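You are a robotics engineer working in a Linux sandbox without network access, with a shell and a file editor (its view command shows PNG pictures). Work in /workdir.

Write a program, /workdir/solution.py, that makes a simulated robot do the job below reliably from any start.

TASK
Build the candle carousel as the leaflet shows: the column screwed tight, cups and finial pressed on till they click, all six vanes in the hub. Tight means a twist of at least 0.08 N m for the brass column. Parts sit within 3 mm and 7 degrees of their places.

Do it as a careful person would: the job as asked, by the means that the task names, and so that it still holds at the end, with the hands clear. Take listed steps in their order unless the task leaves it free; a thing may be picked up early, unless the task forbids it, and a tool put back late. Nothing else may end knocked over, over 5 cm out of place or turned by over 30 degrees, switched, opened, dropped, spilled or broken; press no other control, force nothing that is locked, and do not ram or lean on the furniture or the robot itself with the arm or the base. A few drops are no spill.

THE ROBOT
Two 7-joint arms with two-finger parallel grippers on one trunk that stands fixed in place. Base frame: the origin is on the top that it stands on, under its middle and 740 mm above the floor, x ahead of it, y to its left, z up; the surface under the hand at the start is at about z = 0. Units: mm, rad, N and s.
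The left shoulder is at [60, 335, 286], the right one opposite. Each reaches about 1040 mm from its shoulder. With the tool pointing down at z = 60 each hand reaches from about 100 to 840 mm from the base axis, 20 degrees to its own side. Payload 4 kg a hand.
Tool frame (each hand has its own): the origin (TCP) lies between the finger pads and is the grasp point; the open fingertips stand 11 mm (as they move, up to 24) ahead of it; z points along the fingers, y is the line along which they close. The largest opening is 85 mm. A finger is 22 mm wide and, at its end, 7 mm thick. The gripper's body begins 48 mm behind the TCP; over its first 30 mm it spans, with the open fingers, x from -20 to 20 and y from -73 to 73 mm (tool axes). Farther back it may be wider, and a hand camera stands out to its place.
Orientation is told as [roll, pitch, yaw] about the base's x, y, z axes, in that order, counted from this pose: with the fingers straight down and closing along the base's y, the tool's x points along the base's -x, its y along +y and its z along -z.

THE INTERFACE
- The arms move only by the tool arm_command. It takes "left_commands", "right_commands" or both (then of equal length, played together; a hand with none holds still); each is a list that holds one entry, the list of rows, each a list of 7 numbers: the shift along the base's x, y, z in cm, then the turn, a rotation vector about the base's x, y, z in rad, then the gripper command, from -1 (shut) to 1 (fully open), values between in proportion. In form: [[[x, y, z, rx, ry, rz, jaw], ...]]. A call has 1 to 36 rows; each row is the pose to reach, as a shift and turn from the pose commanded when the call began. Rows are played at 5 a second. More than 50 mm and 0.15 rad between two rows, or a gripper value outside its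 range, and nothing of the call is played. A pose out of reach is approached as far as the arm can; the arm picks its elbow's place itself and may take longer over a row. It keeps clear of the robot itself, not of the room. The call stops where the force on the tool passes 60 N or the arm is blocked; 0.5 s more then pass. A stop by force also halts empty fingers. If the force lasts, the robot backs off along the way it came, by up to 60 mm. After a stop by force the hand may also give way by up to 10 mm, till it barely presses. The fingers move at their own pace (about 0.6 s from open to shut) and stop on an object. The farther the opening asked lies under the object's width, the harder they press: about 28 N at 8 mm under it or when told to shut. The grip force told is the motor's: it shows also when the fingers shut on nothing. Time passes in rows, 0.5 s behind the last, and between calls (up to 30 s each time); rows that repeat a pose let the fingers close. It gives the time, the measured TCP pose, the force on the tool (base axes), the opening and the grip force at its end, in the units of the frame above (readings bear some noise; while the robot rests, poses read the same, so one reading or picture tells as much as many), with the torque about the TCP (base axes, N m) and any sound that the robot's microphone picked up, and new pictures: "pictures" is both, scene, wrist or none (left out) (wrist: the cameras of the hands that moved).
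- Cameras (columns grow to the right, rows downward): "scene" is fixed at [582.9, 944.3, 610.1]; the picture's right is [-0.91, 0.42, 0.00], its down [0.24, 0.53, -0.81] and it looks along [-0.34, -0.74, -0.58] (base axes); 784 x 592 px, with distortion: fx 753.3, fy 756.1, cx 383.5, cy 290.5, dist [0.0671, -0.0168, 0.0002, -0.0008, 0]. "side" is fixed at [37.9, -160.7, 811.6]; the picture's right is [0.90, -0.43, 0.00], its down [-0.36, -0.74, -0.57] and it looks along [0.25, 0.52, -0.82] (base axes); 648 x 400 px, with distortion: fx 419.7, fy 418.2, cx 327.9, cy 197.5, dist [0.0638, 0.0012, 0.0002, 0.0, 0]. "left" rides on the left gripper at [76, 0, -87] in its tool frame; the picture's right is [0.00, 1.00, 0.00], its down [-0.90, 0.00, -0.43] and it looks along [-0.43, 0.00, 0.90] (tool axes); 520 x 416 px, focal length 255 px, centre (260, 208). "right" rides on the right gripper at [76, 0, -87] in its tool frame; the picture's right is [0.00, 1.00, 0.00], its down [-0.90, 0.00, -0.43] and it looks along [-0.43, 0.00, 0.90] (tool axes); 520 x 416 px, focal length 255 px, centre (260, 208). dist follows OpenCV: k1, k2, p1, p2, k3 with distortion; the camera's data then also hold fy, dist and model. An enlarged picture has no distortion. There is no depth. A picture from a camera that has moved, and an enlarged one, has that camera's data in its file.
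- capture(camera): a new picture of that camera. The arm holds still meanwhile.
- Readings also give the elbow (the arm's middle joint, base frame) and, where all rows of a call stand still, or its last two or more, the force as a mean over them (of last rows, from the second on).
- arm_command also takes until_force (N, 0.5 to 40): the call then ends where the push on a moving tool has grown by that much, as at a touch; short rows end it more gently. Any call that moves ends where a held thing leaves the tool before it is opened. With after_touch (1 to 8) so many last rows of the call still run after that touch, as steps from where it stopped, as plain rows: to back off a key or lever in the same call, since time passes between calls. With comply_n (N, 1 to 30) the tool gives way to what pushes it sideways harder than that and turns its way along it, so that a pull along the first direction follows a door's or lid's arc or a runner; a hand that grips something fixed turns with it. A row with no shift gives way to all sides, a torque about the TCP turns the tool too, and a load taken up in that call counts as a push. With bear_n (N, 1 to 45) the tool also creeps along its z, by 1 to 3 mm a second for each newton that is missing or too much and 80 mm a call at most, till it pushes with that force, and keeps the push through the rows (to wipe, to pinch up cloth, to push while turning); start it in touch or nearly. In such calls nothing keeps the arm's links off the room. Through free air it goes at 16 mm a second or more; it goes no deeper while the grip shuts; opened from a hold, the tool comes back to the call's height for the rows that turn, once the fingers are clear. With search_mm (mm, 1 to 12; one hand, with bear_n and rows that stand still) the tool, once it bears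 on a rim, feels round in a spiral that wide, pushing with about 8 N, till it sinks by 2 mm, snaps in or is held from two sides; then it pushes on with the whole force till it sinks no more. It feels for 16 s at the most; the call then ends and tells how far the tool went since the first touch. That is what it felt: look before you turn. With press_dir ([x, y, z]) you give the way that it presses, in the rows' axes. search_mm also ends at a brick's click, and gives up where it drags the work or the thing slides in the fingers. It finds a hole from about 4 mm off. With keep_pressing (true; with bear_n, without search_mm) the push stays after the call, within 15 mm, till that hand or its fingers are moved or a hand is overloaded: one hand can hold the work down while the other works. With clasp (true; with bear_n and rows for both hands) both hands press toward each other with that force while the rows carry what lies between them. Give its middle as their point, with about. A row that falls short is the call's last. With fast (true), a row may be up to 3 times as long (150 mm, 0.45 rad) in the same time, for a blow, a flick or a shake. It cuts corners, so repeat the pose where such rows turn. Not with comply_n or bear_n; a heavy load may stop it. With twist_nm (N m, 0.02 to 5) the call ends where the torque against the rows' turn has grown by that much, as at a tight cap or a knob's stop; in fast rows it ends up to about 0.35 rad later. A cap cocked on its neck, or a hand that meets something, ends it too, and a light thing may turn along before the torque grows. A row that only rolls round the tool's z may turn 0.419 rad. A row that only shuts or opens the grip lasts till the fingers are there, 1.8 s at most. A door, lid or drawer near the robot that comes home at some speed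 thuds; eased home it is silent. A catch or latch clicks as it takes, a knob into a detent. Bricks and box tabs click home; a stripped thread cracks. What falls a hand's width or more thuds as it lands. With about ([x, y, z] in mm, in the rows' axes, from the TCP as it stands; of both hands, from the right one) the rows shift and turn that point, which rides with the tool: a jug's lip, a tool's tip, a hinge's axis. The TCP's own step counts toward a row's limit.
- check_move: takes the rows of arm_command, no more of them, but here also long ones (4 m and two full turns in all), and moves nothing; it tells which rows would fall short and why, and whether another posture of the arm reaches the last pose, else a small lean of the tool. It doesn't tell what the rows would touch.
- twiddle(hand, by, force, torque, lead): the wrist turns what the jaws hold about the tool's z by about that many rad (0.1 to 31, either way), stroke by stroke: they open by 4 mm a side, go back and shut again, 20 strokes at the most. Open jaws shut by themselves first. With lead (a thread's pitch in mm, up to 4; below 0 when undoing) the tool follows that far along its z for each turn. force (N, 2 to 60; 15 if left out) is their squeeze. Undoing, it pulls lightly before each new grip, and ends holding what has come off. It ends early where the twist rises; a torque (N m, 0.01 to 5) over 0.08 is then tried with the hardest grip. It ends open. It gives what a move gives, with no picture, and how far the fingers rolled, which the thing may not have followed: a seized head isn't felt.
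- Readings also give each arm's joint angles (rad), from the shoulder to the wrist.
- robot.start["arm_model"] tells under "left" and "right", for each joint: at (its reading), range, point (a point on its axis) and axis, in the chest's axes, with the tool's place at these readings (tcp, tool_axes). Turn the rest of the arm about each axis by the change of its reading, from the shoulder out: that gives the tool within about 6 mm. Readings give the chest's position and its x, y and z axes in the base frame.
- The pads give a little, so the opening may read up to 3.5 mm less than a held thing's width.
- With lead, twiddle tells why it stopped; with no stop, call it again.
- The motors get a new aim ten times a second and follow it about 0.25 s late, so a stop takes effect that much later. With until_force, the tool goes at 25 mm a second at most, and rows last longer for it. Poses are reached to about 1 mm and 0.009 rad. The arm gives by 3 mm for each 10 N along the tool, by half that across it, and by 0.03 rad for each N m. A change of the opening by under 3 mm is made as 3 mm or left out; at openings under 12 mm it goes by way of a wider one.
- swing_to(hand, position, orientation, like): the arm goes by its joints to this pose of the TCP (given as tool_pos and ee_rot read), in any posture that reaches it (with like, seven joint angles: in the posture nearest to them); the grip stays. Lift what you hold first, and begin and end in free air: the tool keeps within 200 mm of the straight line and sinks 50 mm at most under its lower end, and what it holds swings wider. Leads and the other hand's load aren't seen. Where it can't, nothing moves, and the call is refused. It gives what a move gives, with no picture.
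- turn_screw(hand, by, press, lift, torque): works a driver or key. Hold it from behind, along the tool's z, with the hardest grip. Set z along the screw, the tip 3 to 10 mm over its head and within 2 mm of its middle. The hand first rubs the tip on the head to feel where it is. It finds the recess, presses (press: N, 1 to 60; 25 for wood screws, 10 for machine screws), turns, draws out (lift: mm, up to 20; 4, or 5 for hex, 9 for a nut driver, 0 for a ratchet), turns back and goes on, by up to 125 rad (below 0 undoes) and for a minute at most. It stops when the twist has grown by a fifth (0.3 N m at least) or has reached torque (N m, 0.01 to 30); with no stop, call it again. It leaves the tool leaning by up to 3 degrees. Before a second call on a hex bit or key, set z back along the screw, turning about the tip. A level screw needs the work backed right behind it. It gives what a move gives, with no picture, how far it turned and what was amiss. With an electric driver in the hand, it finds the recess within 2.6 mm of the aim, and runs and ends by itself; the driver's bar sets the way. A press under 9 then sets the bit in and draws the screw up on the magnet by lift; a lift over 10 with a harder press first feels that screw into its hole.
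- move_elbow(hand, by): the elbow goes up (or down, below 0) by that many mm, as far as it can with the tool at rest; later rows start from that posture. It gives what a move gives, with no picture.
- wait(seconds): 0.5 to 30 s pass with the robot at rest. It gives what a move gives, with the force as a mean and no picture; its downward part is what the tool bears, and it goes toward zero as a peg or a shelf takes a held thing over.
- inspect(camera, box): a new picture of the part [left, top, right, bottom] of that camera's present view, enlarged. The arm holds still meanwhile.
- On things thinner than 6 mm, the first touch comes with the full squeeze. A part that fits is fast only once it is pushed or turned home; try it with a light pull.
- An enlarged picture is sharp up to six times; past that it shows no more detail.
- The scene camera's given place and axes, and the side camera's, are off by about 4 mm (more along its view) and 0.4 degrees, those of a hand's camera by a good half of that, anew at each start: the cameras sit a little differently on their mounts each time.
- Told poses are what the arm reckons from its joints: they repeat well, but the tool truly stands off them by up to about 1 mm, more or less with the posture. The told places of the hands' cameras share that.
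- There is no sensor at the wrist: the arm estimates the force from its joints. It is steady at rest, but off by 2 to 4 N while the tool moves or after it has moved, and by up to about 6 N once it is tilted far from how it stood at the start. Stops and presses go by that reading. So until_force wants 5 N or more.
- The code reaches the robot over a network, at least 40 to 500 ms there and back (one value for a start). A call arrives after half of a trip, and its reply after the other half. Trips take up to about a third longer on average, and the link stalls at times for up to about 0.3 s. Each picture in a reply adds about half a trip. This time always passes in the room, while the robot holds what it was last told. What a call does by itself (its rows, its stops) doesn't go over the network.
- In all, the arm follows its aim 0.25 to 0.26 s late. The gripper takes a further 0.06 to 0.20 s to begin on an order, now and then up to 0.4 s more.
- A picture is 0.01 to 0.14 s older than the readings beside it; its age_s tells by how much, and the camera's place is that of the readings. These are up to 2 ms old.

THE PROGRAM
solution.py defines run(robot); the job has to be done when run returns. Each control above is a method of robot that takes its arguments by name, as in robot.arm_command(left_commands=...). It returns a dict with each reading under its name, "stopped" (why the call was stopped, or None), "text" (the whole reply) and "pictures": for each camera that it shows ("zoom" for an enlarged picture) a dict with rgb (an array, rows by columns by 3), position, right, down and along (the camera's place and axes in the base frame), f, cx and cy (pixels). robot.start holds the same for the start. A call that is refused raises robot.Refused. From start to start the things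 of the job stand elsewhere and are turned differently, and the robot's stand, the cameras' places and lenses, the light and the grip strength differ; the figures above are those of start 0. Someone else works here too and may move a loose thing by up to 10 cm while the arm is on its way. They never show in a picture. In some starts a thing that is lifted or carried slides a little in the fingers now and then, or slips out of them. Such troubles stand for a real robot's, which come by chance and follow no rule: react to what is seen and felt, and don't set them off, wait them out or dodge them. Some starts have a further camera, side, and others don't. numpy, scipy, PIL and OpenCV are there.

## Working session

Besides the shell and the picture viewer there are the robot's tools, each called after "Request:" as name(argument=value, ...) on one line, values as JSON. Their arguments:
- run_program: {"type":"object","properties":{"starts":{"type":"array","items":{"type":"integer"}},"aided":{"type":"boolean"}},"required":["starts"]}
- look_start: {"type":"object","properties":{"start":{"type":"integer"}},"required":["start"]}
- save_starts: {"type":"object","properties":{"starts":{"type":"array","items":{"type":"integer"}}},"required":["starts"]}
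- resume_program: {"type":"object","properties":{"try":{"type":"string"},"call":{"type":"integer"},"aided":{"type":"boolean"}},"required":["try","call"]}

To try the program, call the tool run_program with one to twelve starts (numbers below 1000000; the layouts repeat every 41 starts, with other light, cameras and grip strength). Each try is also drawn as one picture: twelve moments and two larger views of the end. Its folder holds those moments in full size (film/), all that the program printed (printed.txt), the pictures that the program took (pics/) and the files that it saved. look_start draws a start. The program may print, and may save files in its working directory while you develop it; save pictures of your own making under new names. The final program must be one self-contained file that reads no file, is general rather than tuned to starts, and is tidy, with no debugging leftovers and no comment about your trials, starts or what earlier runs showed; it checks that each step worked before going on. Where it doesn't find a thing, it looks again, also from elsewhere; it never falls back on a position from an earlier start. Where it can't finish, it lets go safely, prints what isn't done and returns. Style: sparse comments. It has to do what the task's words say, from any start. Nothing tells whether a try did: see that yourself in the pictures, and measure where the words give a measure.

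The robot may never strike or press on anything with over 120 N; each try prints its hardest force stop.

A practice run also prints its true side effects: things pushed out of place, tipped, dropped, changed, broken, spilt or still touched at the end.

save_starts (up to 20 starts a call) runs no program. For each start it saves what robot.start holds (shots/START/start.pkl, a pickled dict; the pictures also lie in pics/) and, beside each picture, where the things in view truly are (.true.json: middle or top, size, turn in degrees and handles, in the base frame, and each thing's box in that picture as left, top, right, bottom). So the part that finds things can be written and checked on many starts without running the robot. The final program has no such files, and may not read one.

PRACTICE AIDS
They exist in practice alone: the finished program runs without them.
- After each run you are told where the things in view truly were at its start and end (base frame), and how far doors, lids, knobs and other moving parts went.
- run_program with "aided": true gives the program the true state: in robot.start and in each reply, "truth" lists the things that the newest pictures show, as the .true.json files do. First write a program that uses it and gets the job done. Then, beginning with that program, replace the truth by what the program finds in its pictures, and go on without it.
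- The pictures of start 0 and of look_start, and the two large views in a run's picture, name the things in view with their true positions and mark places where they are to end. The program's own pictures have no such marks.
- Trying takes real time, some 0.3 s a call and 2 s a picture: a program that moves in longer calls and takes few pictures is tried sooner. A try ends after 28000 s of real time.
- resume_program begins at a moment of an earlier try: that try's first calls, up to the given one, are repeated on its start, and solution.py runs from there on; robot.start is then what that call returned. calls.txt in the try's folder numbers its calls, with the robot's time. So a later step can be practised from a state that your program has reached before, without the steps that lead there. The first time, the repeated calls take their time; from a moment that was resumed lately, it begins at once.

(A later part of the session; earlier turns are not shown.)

Request:
run_program(starts=[438,439,440,441,442,443,444,445,446,447,448,449])

```text
start 438: the program ran to its end; ended at 936 s after 589 calls; force stops 0; side effects: none; picture: runs/032_start438/film.png
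truly, at the start (base frame, mm): carousel base middle [288.0, 266.0, 15.0], turned -145.0 degrees; chime candle middle [587.0, 453.0, 36.0], turned -135.0 degrees; chime candle middle [555.0, 421.0, 36.0], turned -135.0 degrees; chime candle middle [523.0, 389.0, 36.0], turned -135.0 degrees; fan hub middle [295.0, 483.0, 18.0], turned -145.0 degrees; fan vane middle [89.0, 215.0, 24.0], turned -45.0 degrees; fan vane middle [51.0, 176.0, 24.0], turned -45.0 degrees; fan vane middle [12.0, 137.0, 24.0], turned -45.0 degrees; fan vane middle [206.0, 98.0, 24.0], turned -45.0 degrees; fan vane middle [167.0, 59.0, 24.0], turned -45.0 degrees; fan vane middle [128.0, 20.0, 24.0], turned -45.0 degrees; brass column middle [468.0, 343.0, 71.0], turned -145.0 degrees; brass cup middle [402.0, 410.0, 12.0], turned -161.0 degrees; brass cup middle [443.0, 467.0, 12.0], turned -144.0 degrees; brass cup middle [537.0, 519.0, 12.0], turned -117.0 degrees; flame finial middle [407.0, 507.0, 16.0], turned -104.0 degrees
truly, at the end (base frame, mm): carousel base middle [321.0, 256.0, 15.0], turned -105.0 degrees; chime candle middle [281.0, 216.0, 54.0], turned -130.0 degrees; chime candle middle [306.0, 310.0, 54.0], turned 170.0 degrees; chime candle middle [375.0, 241.0, 54.0], turned 50.0 degrees; fan hub middle [320.0, 256.0, 157.0], turned 153.0 degrees; fan vane middle [323.0, 200.0, 160.0], turned -87.0 degrees; fan vane middle [317.0, 311.0, 162.0], turned 93.0 degrees; fan vane middle [370.0, 230.0, 163.0], turned -27.0 degrees; fan vane middle [271.0, 281.0, 159.0], turned 153.0 degrees; fan vane middle [367.0, 286.0, 164.0], turned 33.0 degrees; fan vane middle [274.0, 226.0, 158.0], turned -147.0 degrees; brass column middle [321.0, 256.0, 91.0], turned -115.0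 degrees; brass cup middle [375.0, 241.0, 27.0], turned 175.0 degrees; brass cup middle [306.0, 310.0, 27.0], turned -48.0 degrees; brass cup middle [281.0, 216.0, 27.0], turned 101.0 degrees; flame finial middle [319.0, 255.0, 182.0], turned -150.0 degrees
the vane did not go in
the carousel is built

start 439: the program ran to its end; ended at 821 s after 563 calls; force stops 0; side effects: none; picture: runs/032_start439/film.png
truly, at the start (base frame, mm): carousel base middle [255.0, 268.0, 15.0], turned -107.0 degrees; chime candle middle [587.0, 453.0, 36.0], turned -135.0 degrees; chime candle middle [555.0, 421.0, 36.0], turned -135.0 degrees; chime candle middle [523.0, 389.0, 36.0], turned -135.0 degrees; fan hub middle [308.0, 475.0, 18.0], turned -110.0 degrees; fan vane middle [90.0, 215.0, 24.0], turned -45.0 degrees; fan vane middle [51.0, 176.0, 24.0], turned -45.0 degrees; fan vane middle [12.0, 137.0, 24.0], turned -45.0 degrees; fan vane middle [206.0, 98.0, 24.0], turned -45.0 degrees; fan vane middle [167.0, 59.0, 24.0], turned -45.0 degrees; fan vane middle [128.0, 20.0, 24.0], turned -45.0 degrees; brass column middle [462.0, 406.0, 71.0], turned -139.0 degrees; brass cup middle [424.0, 354.0, 12.0], turned -169.0 degrees; brass cup middle [433.0, 509.0, 12.0], turned -133.0 degrees; brass cup middle [492.0, 491.0, 12.0], turned -147.0 degrees; flame finial middle [390.0, 448.0, 16.0], turned -165.0 degrees
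truly, at the end (base frame, mm): carousel base middle [321.0, 248.0, 15.0], turned -107.0 degrees; chime candle middle [280.0, 210.0, 54.0], turned -72.0 degrees; chime candle middle [308.0, 303.0, 54.0], turned 167.0 degrees; chime candle middle [375.0, 232.0, 54.0], turned -13.0 degrees; fan hub middle [321.0, 248.0, 157.0], turned -143.0 degrees; fan vane middle [372.0, 227.0, 162.0], turned -23.0 degrees; fan vane middle [270.0, 270.0, 161.0], turned 157.0 degrees; fan vane middle [365.0, 282.0, 160.0], turned 37.0 degrees; fan vane middle [277.0, 215.0, 162.0], turned -143.0 degrees; fan vane middle [314.0, 304.0, 160.0], turned 97.0 degrees; fan vane middle [328.0, 193.0, 163.0], turned -83.0 degrees; brass column middle [321.0, 248.0, 91.0], turned -166.0 degrees; brass cup middle [375.0, 232.0, 27.0], turned -176.0 degrees; brass cup middle [309.0, 303.0, 27.0], turned -71.0 degrees; brass cup middle [280.0, 210.0, 27.0], turned 69.0 degrees; flame finial middle [321.0, 249.0, 182.0], turned 162.0 degrees
the vane did not go in
the carousel is built

start 440: the program ran to its end; ended at 869 s after 582 calls; force stops 0; side effects: none; picture: runs/032_start440/film.png
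truly, at the start (base frame, mm): carousel base middle [261.0, 245.0, 15.0], turned -121.0 degrees; chime candle middle [587.0, 453.0, 36.0], turned -135.0 degrees; chime candle middle [555.0, 421.0, 36.0], turned -135.0 degrees; chime candle middle [523.0, 389.0, 36.0], turned -135.0 degrees; fan hub middle [345.0, 472.0, 18.0], turned -97.0 degrees; fan vane middle [90.0, 215.0, 24.0], turned -45.0 degrees; fan vane middle [51.0, 176.0, 24.0], turned -45.0 degrees; fan vane middle [12.0, 137.0, 24.0], turned -45.0 degrees; fan vane middle [206.0, 98.0, 24.0], turned -45.0 degrees; fan vane middle [167.0, 59.0, 24.0], turned -45.0 degrees; fan vane middle [128.0, 20.0, 24.0], turned -45.0 degrees; brass column middle [470.0, 351.0, 71.0], turned -141.0 degrees; brass cup middle [386.0, 387.0, 12.0], turned -165.0 degrees; brass cup middle [431.0, 415.0, 12.0], turned -132.0 degrees; brass cup middle [528.0, 513.0, 12.0], turned -144.0 degrees; flame finial middle [306.0, 562.0, 16.0], turned -166.0 degrees
truly, at the end (base frame, mm): carousel base middle [313.0, 234.0, 15.0], turned -111.0 degrees; chime candle middle [269.0, 199.0, 54.0], turned -77.0 degrees; chime candle middle [304.0, 289.0, 54.0], turned 104.0 degrees; chime candle middle [365.0, 213.0, 54.0], turned -17.0 degrees; fan hub middle [313.0, 234.0, 157.0], turned -150.0 degrees; fan vane middle [361.0, 207.0, 162.0], turned -30.0 degrees; fan vane middle [264.0, 262.0, 161.0], turned 150.0 degrees; fan vane middle [361.0, 262.0, 160.0], turned 30.0 degrees; fan vane middle [265.0, 206.0, 162.0], turned -150.0 degrees; fan vane middle [312.0, 290.0, 160.0], turned 90.0 degrees; fan vane middle [313.0, 179.0, 163.0], turned -90.0 degrees; brass column middle [313.0, 234.0, 91.0], turned -152.0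 degrees; brass cup middle [365.0, 213.0, 27.0], turned 173.0 degrees; brass cup middle [304.0, 289.0, 27.0], turned -178.0 degrees; brass cup middle [269.0, 199.0, 27.0], turned 64.0 degrees; flame finial middle [313.0, 235.0, 182.0], turned 125.0 degrees
the cup is not where it was
the carousel is built

start 441: the program ran to its end; ended at 862 s after 560 calls; force stops 0; side effects: none; picture: runs/032_start441/film.png
truly, at the start (base frame, mm): carousel base middle [279.0, 275.0, 15.0], turned -150.0 degrees; chime candle middle [587.0, 453.0, 36.0], turned -135.0 degrees; chime candle middle [555.0, 421.0, 36.0], turned -135.0 degrees; chime candle middle [523.0, 389.0, 36.0], turned -135.0 degrees; fan hub middle [305.0, 456.0, 18.0], turned -127.0 degrees; fan vane middle [89.0, 215.0, 24.0], turned -45.0 degrees; fan vane middle [51.0, 176.0, 24.0], turned -45.0 degrees; fan vane middle [12.0, 137.0, 24.0], turned -45.0 degrees; fan vane middle [206.0, 98.0, 24.0], turned -45.0 degrees; fan vane middle [167.0, 59.0, 24.0], turned -45.0 degrees; fan vane middle [128.0, 20.0, 24.0], turned -45.0 degrees; brass column middle [460.0, 352.0, 71.0], turned -123.0 degrees; brass cup middle [458.0, 271.0, 12.0], turned -143.0 degrees; brass cup middle [395.0, 411.0, 12.0], turned -101.0 degrees; brass cup middle [511.0, 495.0, 12.0], turned -158.0 degrees; flame finial middle [416.0, 573.0, 16.0], turned -146.0 degrees
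truly, at the end (base frame, mm): carousel base middle [322.0, 248.0, 15.0], turned -111.0 degrees; chime candle middle [278.0, 213.0, 54.0], turned -136.0 degrees; chime candle middle [313.0, 303.0, 54.0], turned 164.0 degrees; chime candle middle [374.0, 228.0, 54.0], turned -16.0 degrees; fan hub middle [321.0, 249.0, 157.0], turned -150.0 degrees; fan vane middle [370.0, 221.0, 162.0], turned -30.0 degrees; fan vane middle [273.0, 276.0, 161.0], turned 150.0 degrees; fan vane middle [370.0, 276.0, 161.0], turned 30.0 degrees; fan vane middle [274.0, 221.0, 162.0], turned -150.0 degrees; fan vane middle [321.0, 304.0, 161.0], turned 90.0 degrees; fan vane middle [322.0, 193.0, 162.0], turned -90.0 degrees; brass column middle [322.0, 248.0, 91.0], turned -103.0 degrees; brass cup middle [374.0, 228.0, 27.0], turned -163.0 degrees; brass cup middle [312.0, 303.0, 27.0], turned -11.0 degrees; brass cup middle [278.0, 213.0, 27.0], turned 61.0 degrees; flame finial middle [321.0, 249.0, 182.0], turned 154.0 degrees
the carousel is built

start 442: the program ran to its end; ended at 968 s after 612 calls; force stops 0; side effects: none; picture: runs/032_start442/film.png
truly, at the start (base frame, mm): carousel base middle [268.0, 259.0, 15.0], turned -166.0 degrees; chime candle middle [587.0, 453.0, 36.0], turned -135.0 degrees; chime candle middle [555.0, 421.0, 36.0], turned -135.0 degrees; chime candle middle [523.0, 389.0, 36.0], turned -135.0 degrees; fan hub middle [244.0, 493.0, 18.0], turned -143.0 degrees; fan vane middle [90.0, 215.0, 24.0], turned -45.0 degrees; fan vane middle [51.0, 176.0, 24.0], turned -45.0 degrees; fan vane middle [12.0, 137.0, 24.0], turned -45.0 degrees; fan vane middle [206.0, 98.0, 24.0], turned -45.0 degrees; fan vane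 middle [167.0, 59.0, 24.0], turned -45.0 degrees; fan vane middle [128.0, 20.0, 24.0], turned -45.0 degrees; brass column middle [467.0, 334.0, 71.0], turned -140.0 degrees; brass cup middle [450.0, 286.0, 12.0], turned -134.0 degrees; brass cup middle [509.0, 445.0, 12.0], turned -121.0 degrees; brass cup middle [451.0, 467.0, 12.0], turned -122.0 degrees; flame finial middle [392.0, 357.0, 16.0], turned -151.0 degrees
truly, at the end (base frame, mm): carousel base middle [322.0, 256.0, 15.0], turned 134.0 degrees; chime candle middle [282.0, 217.0, 54.0], turned -71.0 degrees; chime candle middle [308.0, 310.0, 54.0], turned 169.0 degrees; chime candle middle [376.0, 241.0, 54.0], turned 49.0 degrees; fan hub middle [322.0, 256.0, 157.0], turned 158.0 degrees; fan vane middle [329.0, 201.0, 162.0], turned -83.0 degrees; fan vane middle [314.0, 311.0, 160.0], turned 98.0 degrees; fan vane middle [271.0, 278.0, 161.0], turned 158.0 degrees; fan vane middle [278.0, 222.0, 162.0], turned -142.0 degrees; fan vane middle [373.0, 235.0, 161.0], turned -22.0 degrees; fan vane middle [366.0, 290.0, 161.0], turned 38.0 degrees; brass column middle [322.0, 256.0, 91.0], turned 144.0 degrees; brass cup middle [376.0, 241.0, 27.0], turned 100.0 degrees; brass cup middle [282.0, 217.0, 27.0], turned 153.0 degrees; brass cup middle [308.0, 310.0, 27.0], turned -48.0 degrees; flame finial middle [322.0, 256.0, 182.0], turned -163.0 degrees
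the vane did not go in
the vane did not go in
the carousel is built

start 443: the program ran to its end; ended at 1014 s after 605 calls; force stops 0; side effects: none; picture: runs/032_start443/film.png
truly, at the start (base frame, mm): carousel base middle [285.0, 306.0, 15.0], turned -139.0 degrees; chime candle middle [587.0, 453.0, 36.0], turned -135.0 degrees; chime candle middle [555.0, 421.0, 36.0], turned -135.0 degrees; chime candle middle [523.0, 389.0, 36.0], turned -135.0 degrees; fan hub middle [258.0, 495.0, 18.0], turned -105.0 degrees; fan vane middle [89.0, 215.0, 24.0], turned -45.0 degrees; fan vane middle [51.0, 176.0, 24.0], turned -45.0 degrees; fan vane middle [12.0, 137.0, 24.0], turned -45.0 degrees; fan vane middle [206.0, 98.0, 24.0], turned -45.0 degrees; fan vane middle [167.0, 59.0, 24.0], turned -45.0 degrees; fan vane middle [128.0, 20.0, 24.0], turned -45.0 degrees; brass column middle [441.0, 241.0, 71.0], turned -168.0 degrees; brass cup middle [395.0, 426.0, 12.0], turned -127.0 degrees; brass cup middle [456.0, 470.0, 12.0], turned -142.0 degrees; brass cup middle [519.0, 536.0, 12.0], turned -126.0 degrees; flame finial middle [374.0, 497.0, 16.0], turned -147.0 degrees
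truly, at the end (base frame, mm): carousel base middle [321.0, 249.0, 15.0], turned -108.0 degrees; chime candle middle [280.0, 212.0, 54.0], turned -133.0 degrees; chime candle middle [310.0, 304.0, 54.0], turned 166.0 degrees; chime candle middle [374.0, 231.0, 54.0], turned 46.0 degrees; fan hub middle [322.0, 249.0, 157.0], turned -147.0 degrees; fan vane middle [371.0, 224.0, 161.0], turned -27.0 degrees; fan vane middle [272.0, 274.0, 162.0], turned 153.0 degrees; fan vane middle [368.0, 279.0, 161.0], turned 33.0 degrees; fan vane middle [275.0, 219.0, 162.0], turned -147.0 degrees; fan vane middle [319.0, 304.0, 162.0], turned 93.0 degrees; fan vane middle [324.0, 193.0, 161.0], turned -87.0 degrees; brass column middle [321.0, 249.0, 91.0], turned -137.0 degrees; brass cup middle [374.0, 231.0, 27.0], turned -165.0 degrees; brass cup middle [310.0, 304.0, 27.0], turned -71.0 degrees; brass cup middle [279.0, 212.0, 27.0], turned 87.0 degrees; flame finial middle [322.0, 249.0, 182.0], turned 167.0 degrees
the cup did not go in
the vane did not go in
the vane did not go in
the carousel is built

start 444: the program ran to its end; ended at 1041 s after 568 calls; force stops 0; side effects: none; picture: runs/032_start444/film.png
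truly, at the start (base frame, mm): carousel base middle [307.0, 257.0, 15.0], turned -103.0 degrees; chime candle middle [587.0, 453.0, 36.0], turned -135.0 degrees; chime candle middle [555.0, 421.0, 36.0], turned -135.0 degrees; chime candle middle [523.0, 389.0, 36.0], turned -135.0 degrees; fan hub middle [200.0, 391.0, 18.0], turned -170.0 degrees; fan vane middle [89.0, 215.0, 24.0], turned -45.0 degrees; fan vane middle [51.0, 176.0, 24.0], turned -45.0 degrees; fan vane middle [12.0, 137.0, 24.0], turned -45.0 degrees; fan vane middle [206.0, 98.0, 24.0], turned -45.0 degrees; fan vane middle [167.0, 59.0, 24.0], turned -45.0 degrees; fan vane middle [128.0, 20.0, 24.0], turned -45.0 degrees; brass column middle [447.0, 382.0, 71.0], turned -160.0 degrees; brass cup middle [369.0, 435.0, 12.0], turned -128.0 degrees; brass cup middle [420.0, 476.0, 12.0], turned -167.0 degrees; brass cup middle [496.0, 532.0, 12.0], turned -152.0 degrees; flame finial middle [299.0, 496.0, 16.0], turned -153.0 degrees
truly, at the end (base frame, mm): carousel base middle [320.0, 241.0, 15.0], turned -112.0 degrees; chime candle middle [276.0, 207.0, 54.0], turned -78.0 degrees; chime candle middle [313.0, 296.0, 54.0], turned 103.0 degrees; chime candle middle [372.0, 219.0, 54.0], turned -17.0 degrees; fan hub middle [320.0, 241.0, 157.0], turned 152.0 degrees; fan vane middle [369.0, 215.0, 163.0], turned -28.0 degrees; fan vane middle [271.0, 267.0, 160.0], turned 152.0 degrees; fan vane middle [273.0, 212.0, 161.0], turned -148.0 degrees; fan vane middle [367.0, 271.0, 162.0], turned 32.0 degrees; fan vane middle [318.0, 297.0, 160.0], turned 92.0 degrees; fan vane middle [322.0, 186.0, 162.0], turned -88.0 degrees; brass column middle [320.0, 241.0, 91.0], turned 169.0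 degrees; brass cup middle [372.0, 220.0, 27.0], turned -171.0 degrees; brass cup middle [313.0, 296.0, 27.0], turned -89.0 degrees; brass cup middle [276.0, 207.0, 27.0], turned 57.0 degrees; flame finial middle [319.0, 242.0, 182.0], turned 149.0 degrees
the vane did not go in
the carousel is built

start 445: the program ran to its end; ended at 1023 s after 571 calls; force stops 0; side effects: none; picture: runs/032_start445/film.png
truly, at the start (base frame, mm): carousel base middle [278.0, 263.0, 15.0], turned -126.0 degrees; chime candle middle [587.0, 453.0, 36.0], turned -135.0 degrees; chime candle middle [555.0, 421.0, 36.0], turned -135.0 degrees; chime candle middle [523.0, 389.0, 36.0], turned -135.0 degrees; fan hub middle [280.0, 461.0, 18.0], turned -99.0 degrees; fan vane middle [89.0, 215.0, 24.0], turned -45.0 degrees; fan vane middle [51.0, 176.0, 24.0], turned -45.0 degrees; fan vane middle [12.0, 137.0, 24.0], turned -45.0 degrees; fan vane middle [206.0, 98.0, 24.0], turned -45.0 degrees; fan vane middle [167.0, 59.0, 24.0], turned -45.0 degrees; fan vane middle [128.0, 20.0, 24.0], turned -45.0 degrees; brass column middle [461.0, 325.0, 71.0], turned -152.0 degrees; brass cup middle [412.0, 367.0, 12.0], turned -132.0 degrees; brass cup middle [428.0, 508.0, 12.0], turned -154.0 degrees; brass cup middle [407.0, 606.0, 12.0], turned -140.0 degrees; flame finial middle [440.0, 454.0, 16.0], turned -123.0 degrees
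truly, at the end (base frame, mm): carousel base middle [321.0, 254.0, 15.0], turned -106.0 degrees; chime candle middle [281.0, 215.0, 54.0], turned -130.0 degrees; chime candle middle [308.0, 308.0, 54.0], turned 169.0 degrees; chime candle middle [375.0, 239.0, 54.0], turned 49.0 degrees; fan hub middle [321.0, 254.0, 157.0], turned -148.0 degrees; fan vane middle [370.0, 228.0, 161.0], turned -28.0 degrees; fan vane middle [272.0, 280.0, 162.0], turned 152.0 degrees; fan vane middle [369.0, 283.0, 162.0], turned 32.0 degrees; fan vane middle [274.0, 225.0, 161.0], turned -148.0 degrees; fan vane middle [320.0, 310.0, 162.0], turned 92.0 degrees; fan vane middle [323.0, 198.0, 161.0], turned -88.0 degrees; brass column middle [321.0, 254.0, 91.0], turned -142.0 degrees; brass cup middle [375.0, 239.0, 27.0], turned -157.0 degrees; brass cup middle [307.0, 309.0, 27.0], turned -119.0 degrees; brass cup middle [281.0, 215.0, 27.0], turned 56.0 degrees; flame finial middle [321.0, 254.0, 182.0], turned -161.0 degrees
the carousel is built

start 446: the program ran to its end; ended at 976 s after 558 calls; force stops 0; side effects: none; picture: runs/032_start446/film.png
truly, at the start (base frame, mm): carousel base middle [270.0, 247.0, 15.0], turned -151.0 degrees; chime candle middle [587.0, 453.0, 36.0], turned -135.0 degrees; chime candle middle [555.0, 421.0, 36.0], turned -135.0 degrees; chime candle middle [523.0, 389.0, 36.0], turned -135.0 degrees; fan hub middle [249.0, 448.0, 18.0], turned -163.0 degrees; fan vane middle [89.0, 215.0, 24.0], turned -45.0 degrees; fan vane middle [51.0, 176.0, 24.0], turned -45.0 degrees; fan vane middle [12.0, 137.0, 24.0], turned -45.0 degrees; fan vane middle [206.0, 98.0, 24.0], turned -45.0 degrees; fan vane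 middle [167.0, 59.0, 24.0], turned -45.0 degrees; fan vane middle [128.0, 20.0, 24.0], turned -45.0 degrees; brass column middle [472.0, 327.0, 71.0], turned -133.0 degrees; brass cup middle [401.0, 419.0, 12.0], turned -133.0 degrees; brass cup middle [439.0, 474.0, 12.0], turned -106.0 degrees; brass cup middle [436.0, 582.0, 12.0], turned -147.0 degrees; flame finial middle [337.0, 550.0, 16.0], turned -119.0 degrees
truly, at the end (base frame, mm): carousel base middle [314.0, 231.0, 15.0], turned -111.0 degrees; chime candle middle [367.0, 212.0, 54.0], turned 44.0 degrees; chime candle middle [271.0, 196.0, 54.0], turned -137.0 degrees; chime candle middle [305.0, 287.0, 54.0], turned 163.0 degrees; fan hub middle [314.0, 232.0, 157.0], turned 158.0 degrees; fan vane middle [366.0, 211.0, 161.0], turned -22.0 degrees; fan vane middle [263.0, 253.0, 161.0], turned 158.0 degrees; fan vane middle [358.0, 266.0, 161.0], turned 38.0 degrees; fan vane middle [271.0, 197.0, 162.0], turned -142.0 degrees; fan vane middle [306.0, 287.0, 161.0], turned 98.0 degrees; fan vane middle [322.0, 177.0, 162.0], turned -82.0 degrees; brass column middle [314.0, 231.0, 91.0], turned -111.0 degrees; brass cup middle [305.0, 287.0, 27.0], turned -54.0 degrees; brass cup middle [271.0, 196.0, 27.0], turned 102.0 degrees; brass cup middle [367.0, 211.0, 27.0], turned 162.0 degrees; flame finial middle [314.0, 232.0, 182.0], turned 179.0 degrees
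the carousel is built

start 447: the program ran to its end; ended at 804 s after 557 calls; force stops 0; side effects: none; picture: runs/032_start447/film.png
truly, at the start (base frame, mm): carousel base middle [339.0, 239.0, 15.0], turned -147.0 degrees; chime candle middle [587.0, 453.0, 36.0], turned -135.0 degrees; chime candle middle [555.0, 421.0, 36.0], turned -135.0 degrees; chime candle middle [523.0, 389.0, 36.0], turned -135.0 degrees; fan hub middle [279.0, 453.0, 18.0], turned -158.0 degrees; fan vane middle [90.0, 215.0, 24.0], turned -45.0 degrees; fan vane middle [51.0, 176.0, 24.0], turned -45.0 degrees; fan vane middle [12.0, 137.0, 24.0], turned -45.0 degrees; fan vane middle [206.0, 98.0, 24.0], turned -45.0 degrees; fan vane middle [167.0, 59.0, 24.0], turned -45.0 degrees; fan vane middle [128.0, 20.0, 24.0], turned -45.0 degrees; brass column middle [467.0, 340.0, 71.0], turned -118.0 degrees; brass cup middle [429.0, 399.0, 12.0], turned -151.0 degrees; brass cup middle [407.0, 468.0, 12.0], turned -128.0 degrees; brass cup middle [481.0, 468.0, 12.0], turned -128.0 degrees; flame finial middle [450.0, 539.0, 16.0], turned -149.0 degrees
truly, at the end (base frame, mm): carousel base middle [341.0, 240.0, 15.0], turned -147.0 degrees; chime candle middle [285.0, 237.0, 54.0], turned -171.0 degrees; chime candle middle [366.0, 289.0, 54.0], turned 128.0 degrees; chime candle middle [371.0, 193.0, 54.0], turned -52.0 degrees; fan hub middle [341.0, 240.0, 157.0], turned 150.0 degrees; fan vane middle [389.0, 212.0, 161.0], turned -29.0 degrees; fan vane middle [293.0, 267.0, 162.0], turned 150.0 degrees; fan vane middle [389.0, 268.0, 161.0], turned 31.0 degrees; fan vane middle [293.0, 212.0, 162.0], turned -149.0 degrees; fan vane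 middle [341.0, 295.0, 161.0], turned 90.0 degrees; fan vane middle [341.0, 184.0, 162.0], turned -90.0 degrees; brass column middle [341.0, 240.0, 91.0], turned -132.0 degrees; brass cup middle [371.0, 193.0, 27.0], turned 142.0 degrees; brass cup middle [366.0, 290.0, 27.0], turned -85.0 degrees; brass cup middle [285.0, 237.0, 27.0], turned 106.0 degrees; flame finial middle [341.0, 240.0, 182.0], turned 162.0 degrees
the carousel is built

start 448: the program ran to its end; ended at 906 s after 570 calls; force stops 0; side effects: none; picture: runs/032_start448/film.png
truly, at the start (base frame, mm): carousel base middle [264.0, 248.0, 15.0], turned -125.0 degrees; chime candle middle [587.0, 453.0, 36.0], turned -135.0 degrees; chime candle middle [555.0, 421.0, 36.0], turned -135.0 degrees; chime candle middle [523.0, 389.0, 36.0], turned -135.0 degrees; fan hub middle [244.0, 419.0, 18.0], turned -133.0 degrees; fan vane middle [90.0, 215.0, 24.0], turned -45.0 degrees; fan vane middle [51.0, 176.0, 24.0], turned -45.0 degrees; fan vane middle [12.0, 137.0, 24.0], turned -45.0 degrees; fan vane middle [206.0, 98.0, 24.0], turned -45.0 degrees; fan vane middle [167.0, 59.0, 24.0], turned -45.0 degrees; fan vane middle [128.0, 20.0, 24.0], turned -45.0 degrees; brass column middle [458.0, 364.0, 71.0], turned -165.0 degrees; brass cup middle [423.0, 269.0, 12.0], turned -173.0 degrees; brass cup middle [440.0, 477.0, 12.0], turned -140.0 degrees; brass cup middle [414.0, 423.0, 12.0], turned -148.0 degrees; flame finial middle [270.0, 551.0, 16.0], turned -159.0 degrees
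truly, at the end (base frame, mm): carousel base middle [312.0, 224.0, 15.0], turned -116.0 degrees; chime candle middle [266.0, 193.0, 54.0], turned -140.0 degrees; chime candle middle [308.0, 280.0, 54.0], turned 160.0 degrees; chime candle middle [362.0, 200.0, 54.0], turned 39.0 degrees; fan hub middle [312.0, 225.0, 157.0], turned 155.0 degrees; fan vane middle [317.0, 169.0, 163.0], turned -85.0 degrees; fan vane middle [307.0, 280.0, 160.0], turned 95.0 degrees; fan vane middle [362.0, 201.0, 161.0], turned -25.0 degrees; fan vane middle [262.0, 248.0, 161.0], turned 155.0 degrees; fan vane middle [357.0, 257.0, 160.0], turned 35.0 degrees; fan vane middle [267.0, 193.0, 163.0], turned -145.0 degrees; brass column middle [312.0, 224.0, 91.0], turned 179.0 degrees; brass cup middle [362.0, 200.0, 27.0], turned 151.0 degrees; brass cup middle [265.0, 193.0, 27.0], turned 63.0 degrees; brass cup middle [308.0, 280.0, 27.0], turned -46.0 degrees; flame finial middle [312.0, 225.0, 182.0], turned 127.0 degrees
the cup is not where it was
the carousel is built

start 449: the program ran to its end; ended at 1089 s after 789 calls; force stops 0; side effects: none; picture: runs/032_start449/film.png
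truly, at the start (base frame, mm): carousel base middle [317.0, 269.0, 15.0], turned -145.0 degrees; chime candle middle [587.0, 453.0, 36.0], turned -135.0 degrees; chime candle middle [555.0, 421.0, 36.0], turned -135.0 degrees; chime candle middle [523.0, 389.0, 36.0], turned -135.0 degrees; fan hub middle [237.0, 402.0, 18.0], turned -106.0 degrees; fan vane middle [89.0, 215.0, 24.0], turned -45.0 degrees; fan vane middle [51.0, 176.0, 24.0], turned -45.0 degrees; fan vane middle [12.0, 137.0, 24.0], turned -45.0 degrees; fan vane middle [206.0, 98.0, 24.0], turned -45.0 degrees; fan vane middle [167.0, 59.0, 24.0], turned -45.0 degrees; fan vane middle [128.0, 20.0, 24.0], turned -45.0 degrees; brass column middle [484.0, 304.0, 71.0], turned -99.0 degrees; brass cup middle [459.0, 350.0, 12.0], turned -146.0 degrees; brass cup middle [398.0, 375.0, 12.0], turned -111.0 degrees; brass cup middle [536.0, 482.0, 12.0], turned -152.0 degrees; flame finial middle [345.0, 533.0, 16.0], turned -170.0 degrees
truly, at the end (base frame, mm): carousel base middle [321.0, 247.0, 15.0], turned -105.0 degrees; chime candle middle [282.0, 208.0, 54.0], turned -129.0 degrees; chime candle middle [307.0, 301.0, 54.0], turned 170.0 degrees; chime candle middle [376.0, 233.0, 54.0], turned 50.0 degrees; fan hub middle [321.0, 248.0, 157.0], turned -88.0 degrees; fan vane middle [272.0, 274.0, 162.0], turned 152.0 degrees; fan vane middle [370.0, 221.0, 161.0], turned -28.0 degrees; fan vane middle [369.0, 277.0, 161.0], turned 32.0 degrees; fan vane middle [274.0, 218.0, 161.0], turned -148.0 degrees; fan vane middle [320.0, 303.0, 161.0], turned 92.0 degrees; fan vane middle [323.0, 192.0, 161.0], turned -88.0 degrees; brass column middle [321.0, 247.0, 91.0], turned -73.0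 degrees; brass cup middle [282.0, 208.0, 27.0], turned 116.0 degrees; brass cup middle [375.0, 233.0, 27.0], turned -136.0 degrees; brass cup middle [307.0, 301.0, 27.0], turned -37.0 degrees; flame finial middle [321.0, 247.0, 182.0], turned 127.0 degrees
the cup slipped out of the fingers
the finial is not where it was
the carousel is built
```

View /workdir/runs/032_start449/film.png

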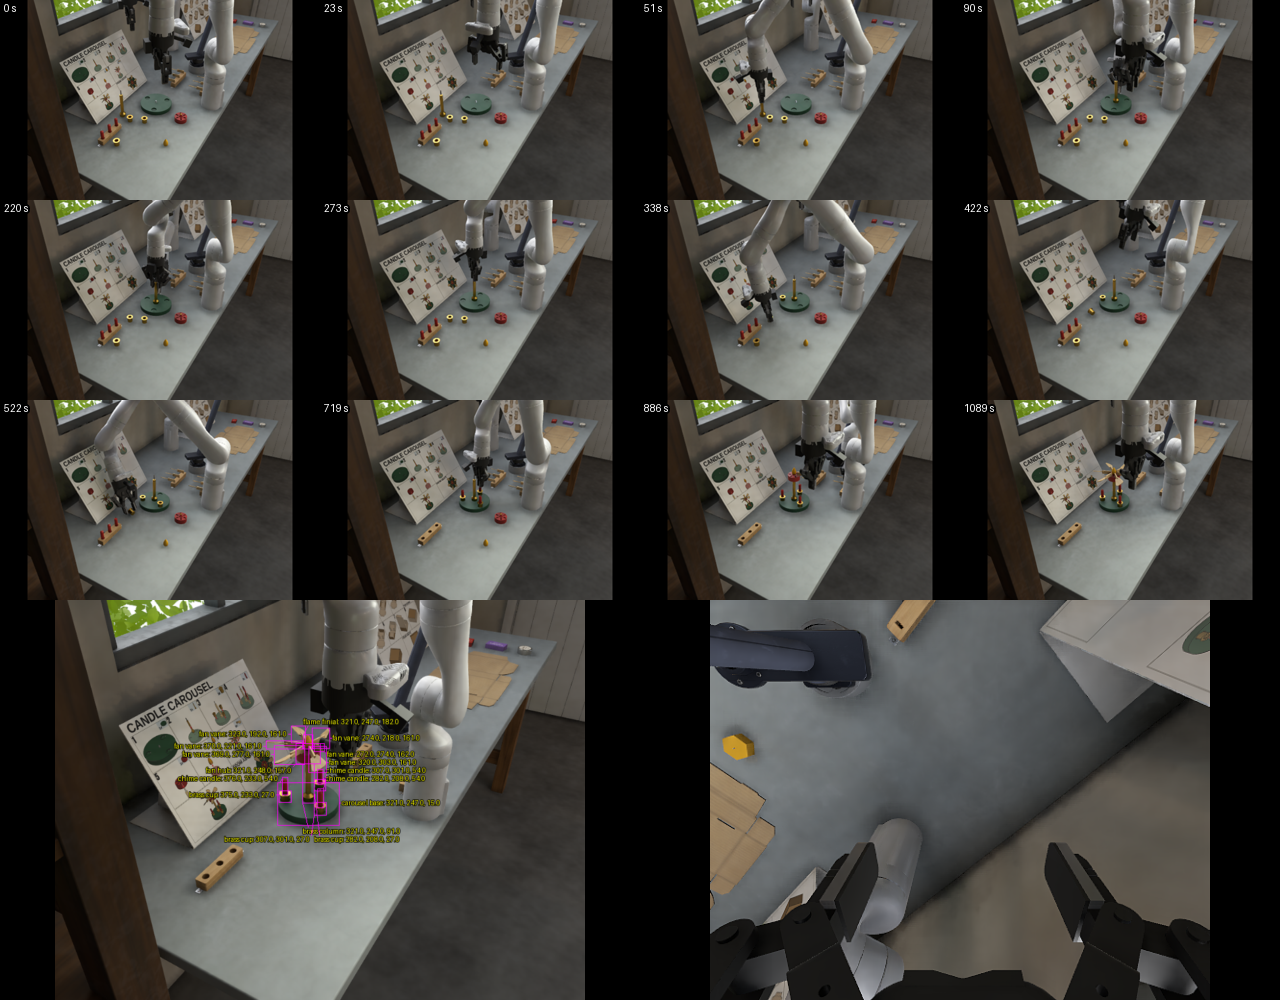

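```bash
cd /workdir; cmp solution.py tmp/final032.py && cmp solution.py runs/032_start449/solution.py && echo same; grep -n "#" solution.py | cut -c1-140; grep -n -i "start\b\|trial\|debug\|truth\|pickle\|open(" solution.py | cut -c1-140; sed -n 1,20p solution.py; ls runs/032_start438/film
```

```text
same
24:# ---------------------------------------------------------------- poses
81:# ---------------------------------------------------------------- shapes
163:    doubt = 0  # how unsure its height and tilt are, up to 1
233:# how parts rest on a flat top: a round part's tilts in degrees, and what is down in a vane's own frame
290:# ---------------------------------------------------------------- pictures
292:# hue, its spread, and the saturation from which a pixel counts in full
592:    # A part that is turned over looks much the same, so the best fits are tried that way too.
630:# ---------------------------------------------------------------- arms
859:# ---------------------------------------------------------------- what is on the table
897:    # ------------------------------------------------------------ moving
906:                # Behind the leaflet there may be a wall.
943:        # Where it can be, a load goes high enough to slide down in the fingers.
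1005:    # ------------------------------------------------------------ looking
1177:# ---------------------------------------------------------------- taking parts up and setting them down
1179:# where the pads meet a part, how far ahead of the TCP that is, the part's width there, and across what on a vane
1191:# from how far off upright a part still tips onto its foot
1194:OPEN_TABLE = (90, 160, 0)  # from the base toward where the loose parts stood
1371:                    # Shutting the fingers turns a broad face flat against them.
1457:        # A part that is hemmed in may still be nudged with the hand held askew.
1490:    # ------------------------------------------------------------ from hand to hand
1576:# ---------------------------------------------------------------- the job
1578:# what takes a part, where, how deep, and where the part waits while the camera lines it up
1705:    # ------------------------------------------------------------ fitting
1733:            # The hemmed-in vanes go first, while they have the choice of slots; the hub is kept in balance.
1856:    # ------------------------------------------------------------ making fast
1930:    # ------------------------------------------------------------ the base's place
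565:                for trial in (nudge(thing, change), nudge(thing, -change)):
566:                    if trial.bottom() > min(-3, thing.bottom()) and (score := covers(trial)) > best:
567:                        best, thing = score, trial
666:        self.robot, self.side, start = robot, side, robot.start
667:        joints = start['arm_model'][side]['point']
668:        self.shoulder = np.add(start['chest position'], [*joints[0][:2], joints[1][2]])
670:        self.note(start)
671:        self.lens, self.home = start['pictures'][side], self.joints
1477:        fresh = (push for push in self.pushes(part) if all(norm(push[1] - start) > 8 for start in self.pushed_from))
"""Builds the candle carousel: column, cups, candles, hub, finial, vanes.

Every part is a union of convex pieces. The same model serves to find the part by its
colour, to measure it by its edges, and to keep the hands clear of it. Units: mm, rad, N.
"""
from collections import namedtuple
from contextlib import suppress
from functools import cached_property, lru_cache
from itertools import chain, islice, product, takewhile

import cv2
import numpy as np
from numpy.linalg import inv, norm
from scipy.ndimage import map_coordinates
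from scipy.spatial import ConvexHull, cKDTree
from scipy.spatial.transform import Rotation

DEG = np.pi / 180
UP = np.array([0., 0., 1.])
FAR = 25
00_0s.png
01_22s.png
02_48s.png
03_82s.png
04_107s.png
05_252s.png
06_311s.png
07_386s.png
08_477s.png
09_622s.png
10_767s.png
11_936s.png
```

```bash
cd /workdir; for d in runs/*_start21[3-9] runs/*_start22[0-9] runs/*_start231 runs/028_*; do [ -f $d/printed.txt ] && echo "$d: $(tail -n1 $d/printed.txt | cut -c1-90)"; done; echo; cat runs/032_*/printed.txt | sort | uniq -c
```

```text
runs/025_start213: the carousel is built
runs/025_start215: the carousel is built
runs/025_start216: the carousel is built
runs/025_start217: the carousel is built
runs/025_start218: not done: 6 x vane not fitted
runs/025_start219: the carousel is built
runs/026_start213: the carousel is built
runs/026_start216: the carousel is built
runs/026_start218: the carousel is built
runs/025_start225: the carousel is built
runs/025_start228: the carousel is built
runs/026_start228: the carousel is built
runs/025_start231: the carousel is built
runs/028_start400: the carousel is built
runs/028_start401: the carousel is built
runs/028_start402: the carousel is built
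runs/028_start403: the carousel is built
runs/028_start404: the carousel is built
runs/028_start405: the carousel is built
runs/028_start406: the carousel is built
runs/028_start407: the carousel is built
runs/028_start408: the carousel is built
runs/028_start409: the carousel is built
runs/028_start410: the carousel is built
runs/028_start411: not done: 1 x vane not fitted

     12 the carousel is built
      1 the cup did not go in
      2 the cup is not where it was
      1 the cup slipped out of the fingers
      1 the finial is not where it was
      7 the vane did not go in
```

```bash
cd /workdir; for d in runs/025_*; do echo "$d: $(ls $d | tr '\n' ' ') | $(tail -n1 $d/printed.txt 2>/dev/null | cut -c1-90)"; done
```

```text
runs/025_start213: calls.txt film film.png pics printed.txt solution.py  | the carousel is built
runs/025_start215: calls.txt film film.png pics printed.txt solution.py  | the carousel is built
runs/025_start216: calls.txt film film.png pics printed.txt solution.py  | the carousel is built
runs/025_start217: calls.txt film film.png pics printed.txt solution.py  | the carousel is built
runs/025_start218: calls.txt film film.png pics printed.txt solution.py  | not done: 6 x vane not fitted
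runs/025_start219: calls.txt film film.png pics printed.txt solution.py  | the carousel is built
runs/025_start225: calls.txt film film.png pics printed.txt solution.py  | the carousel is built
runs/025_start228: calls.txt film film.png pics printed.txt solution.py  | the carousel is built
runs/025_start231: calls.txt film film.png pics printed.txt solution.py  | the carousel is built
runs/025_start40: calls.txt film film.png pics printed.txt solution.py  | the carousel is built
```

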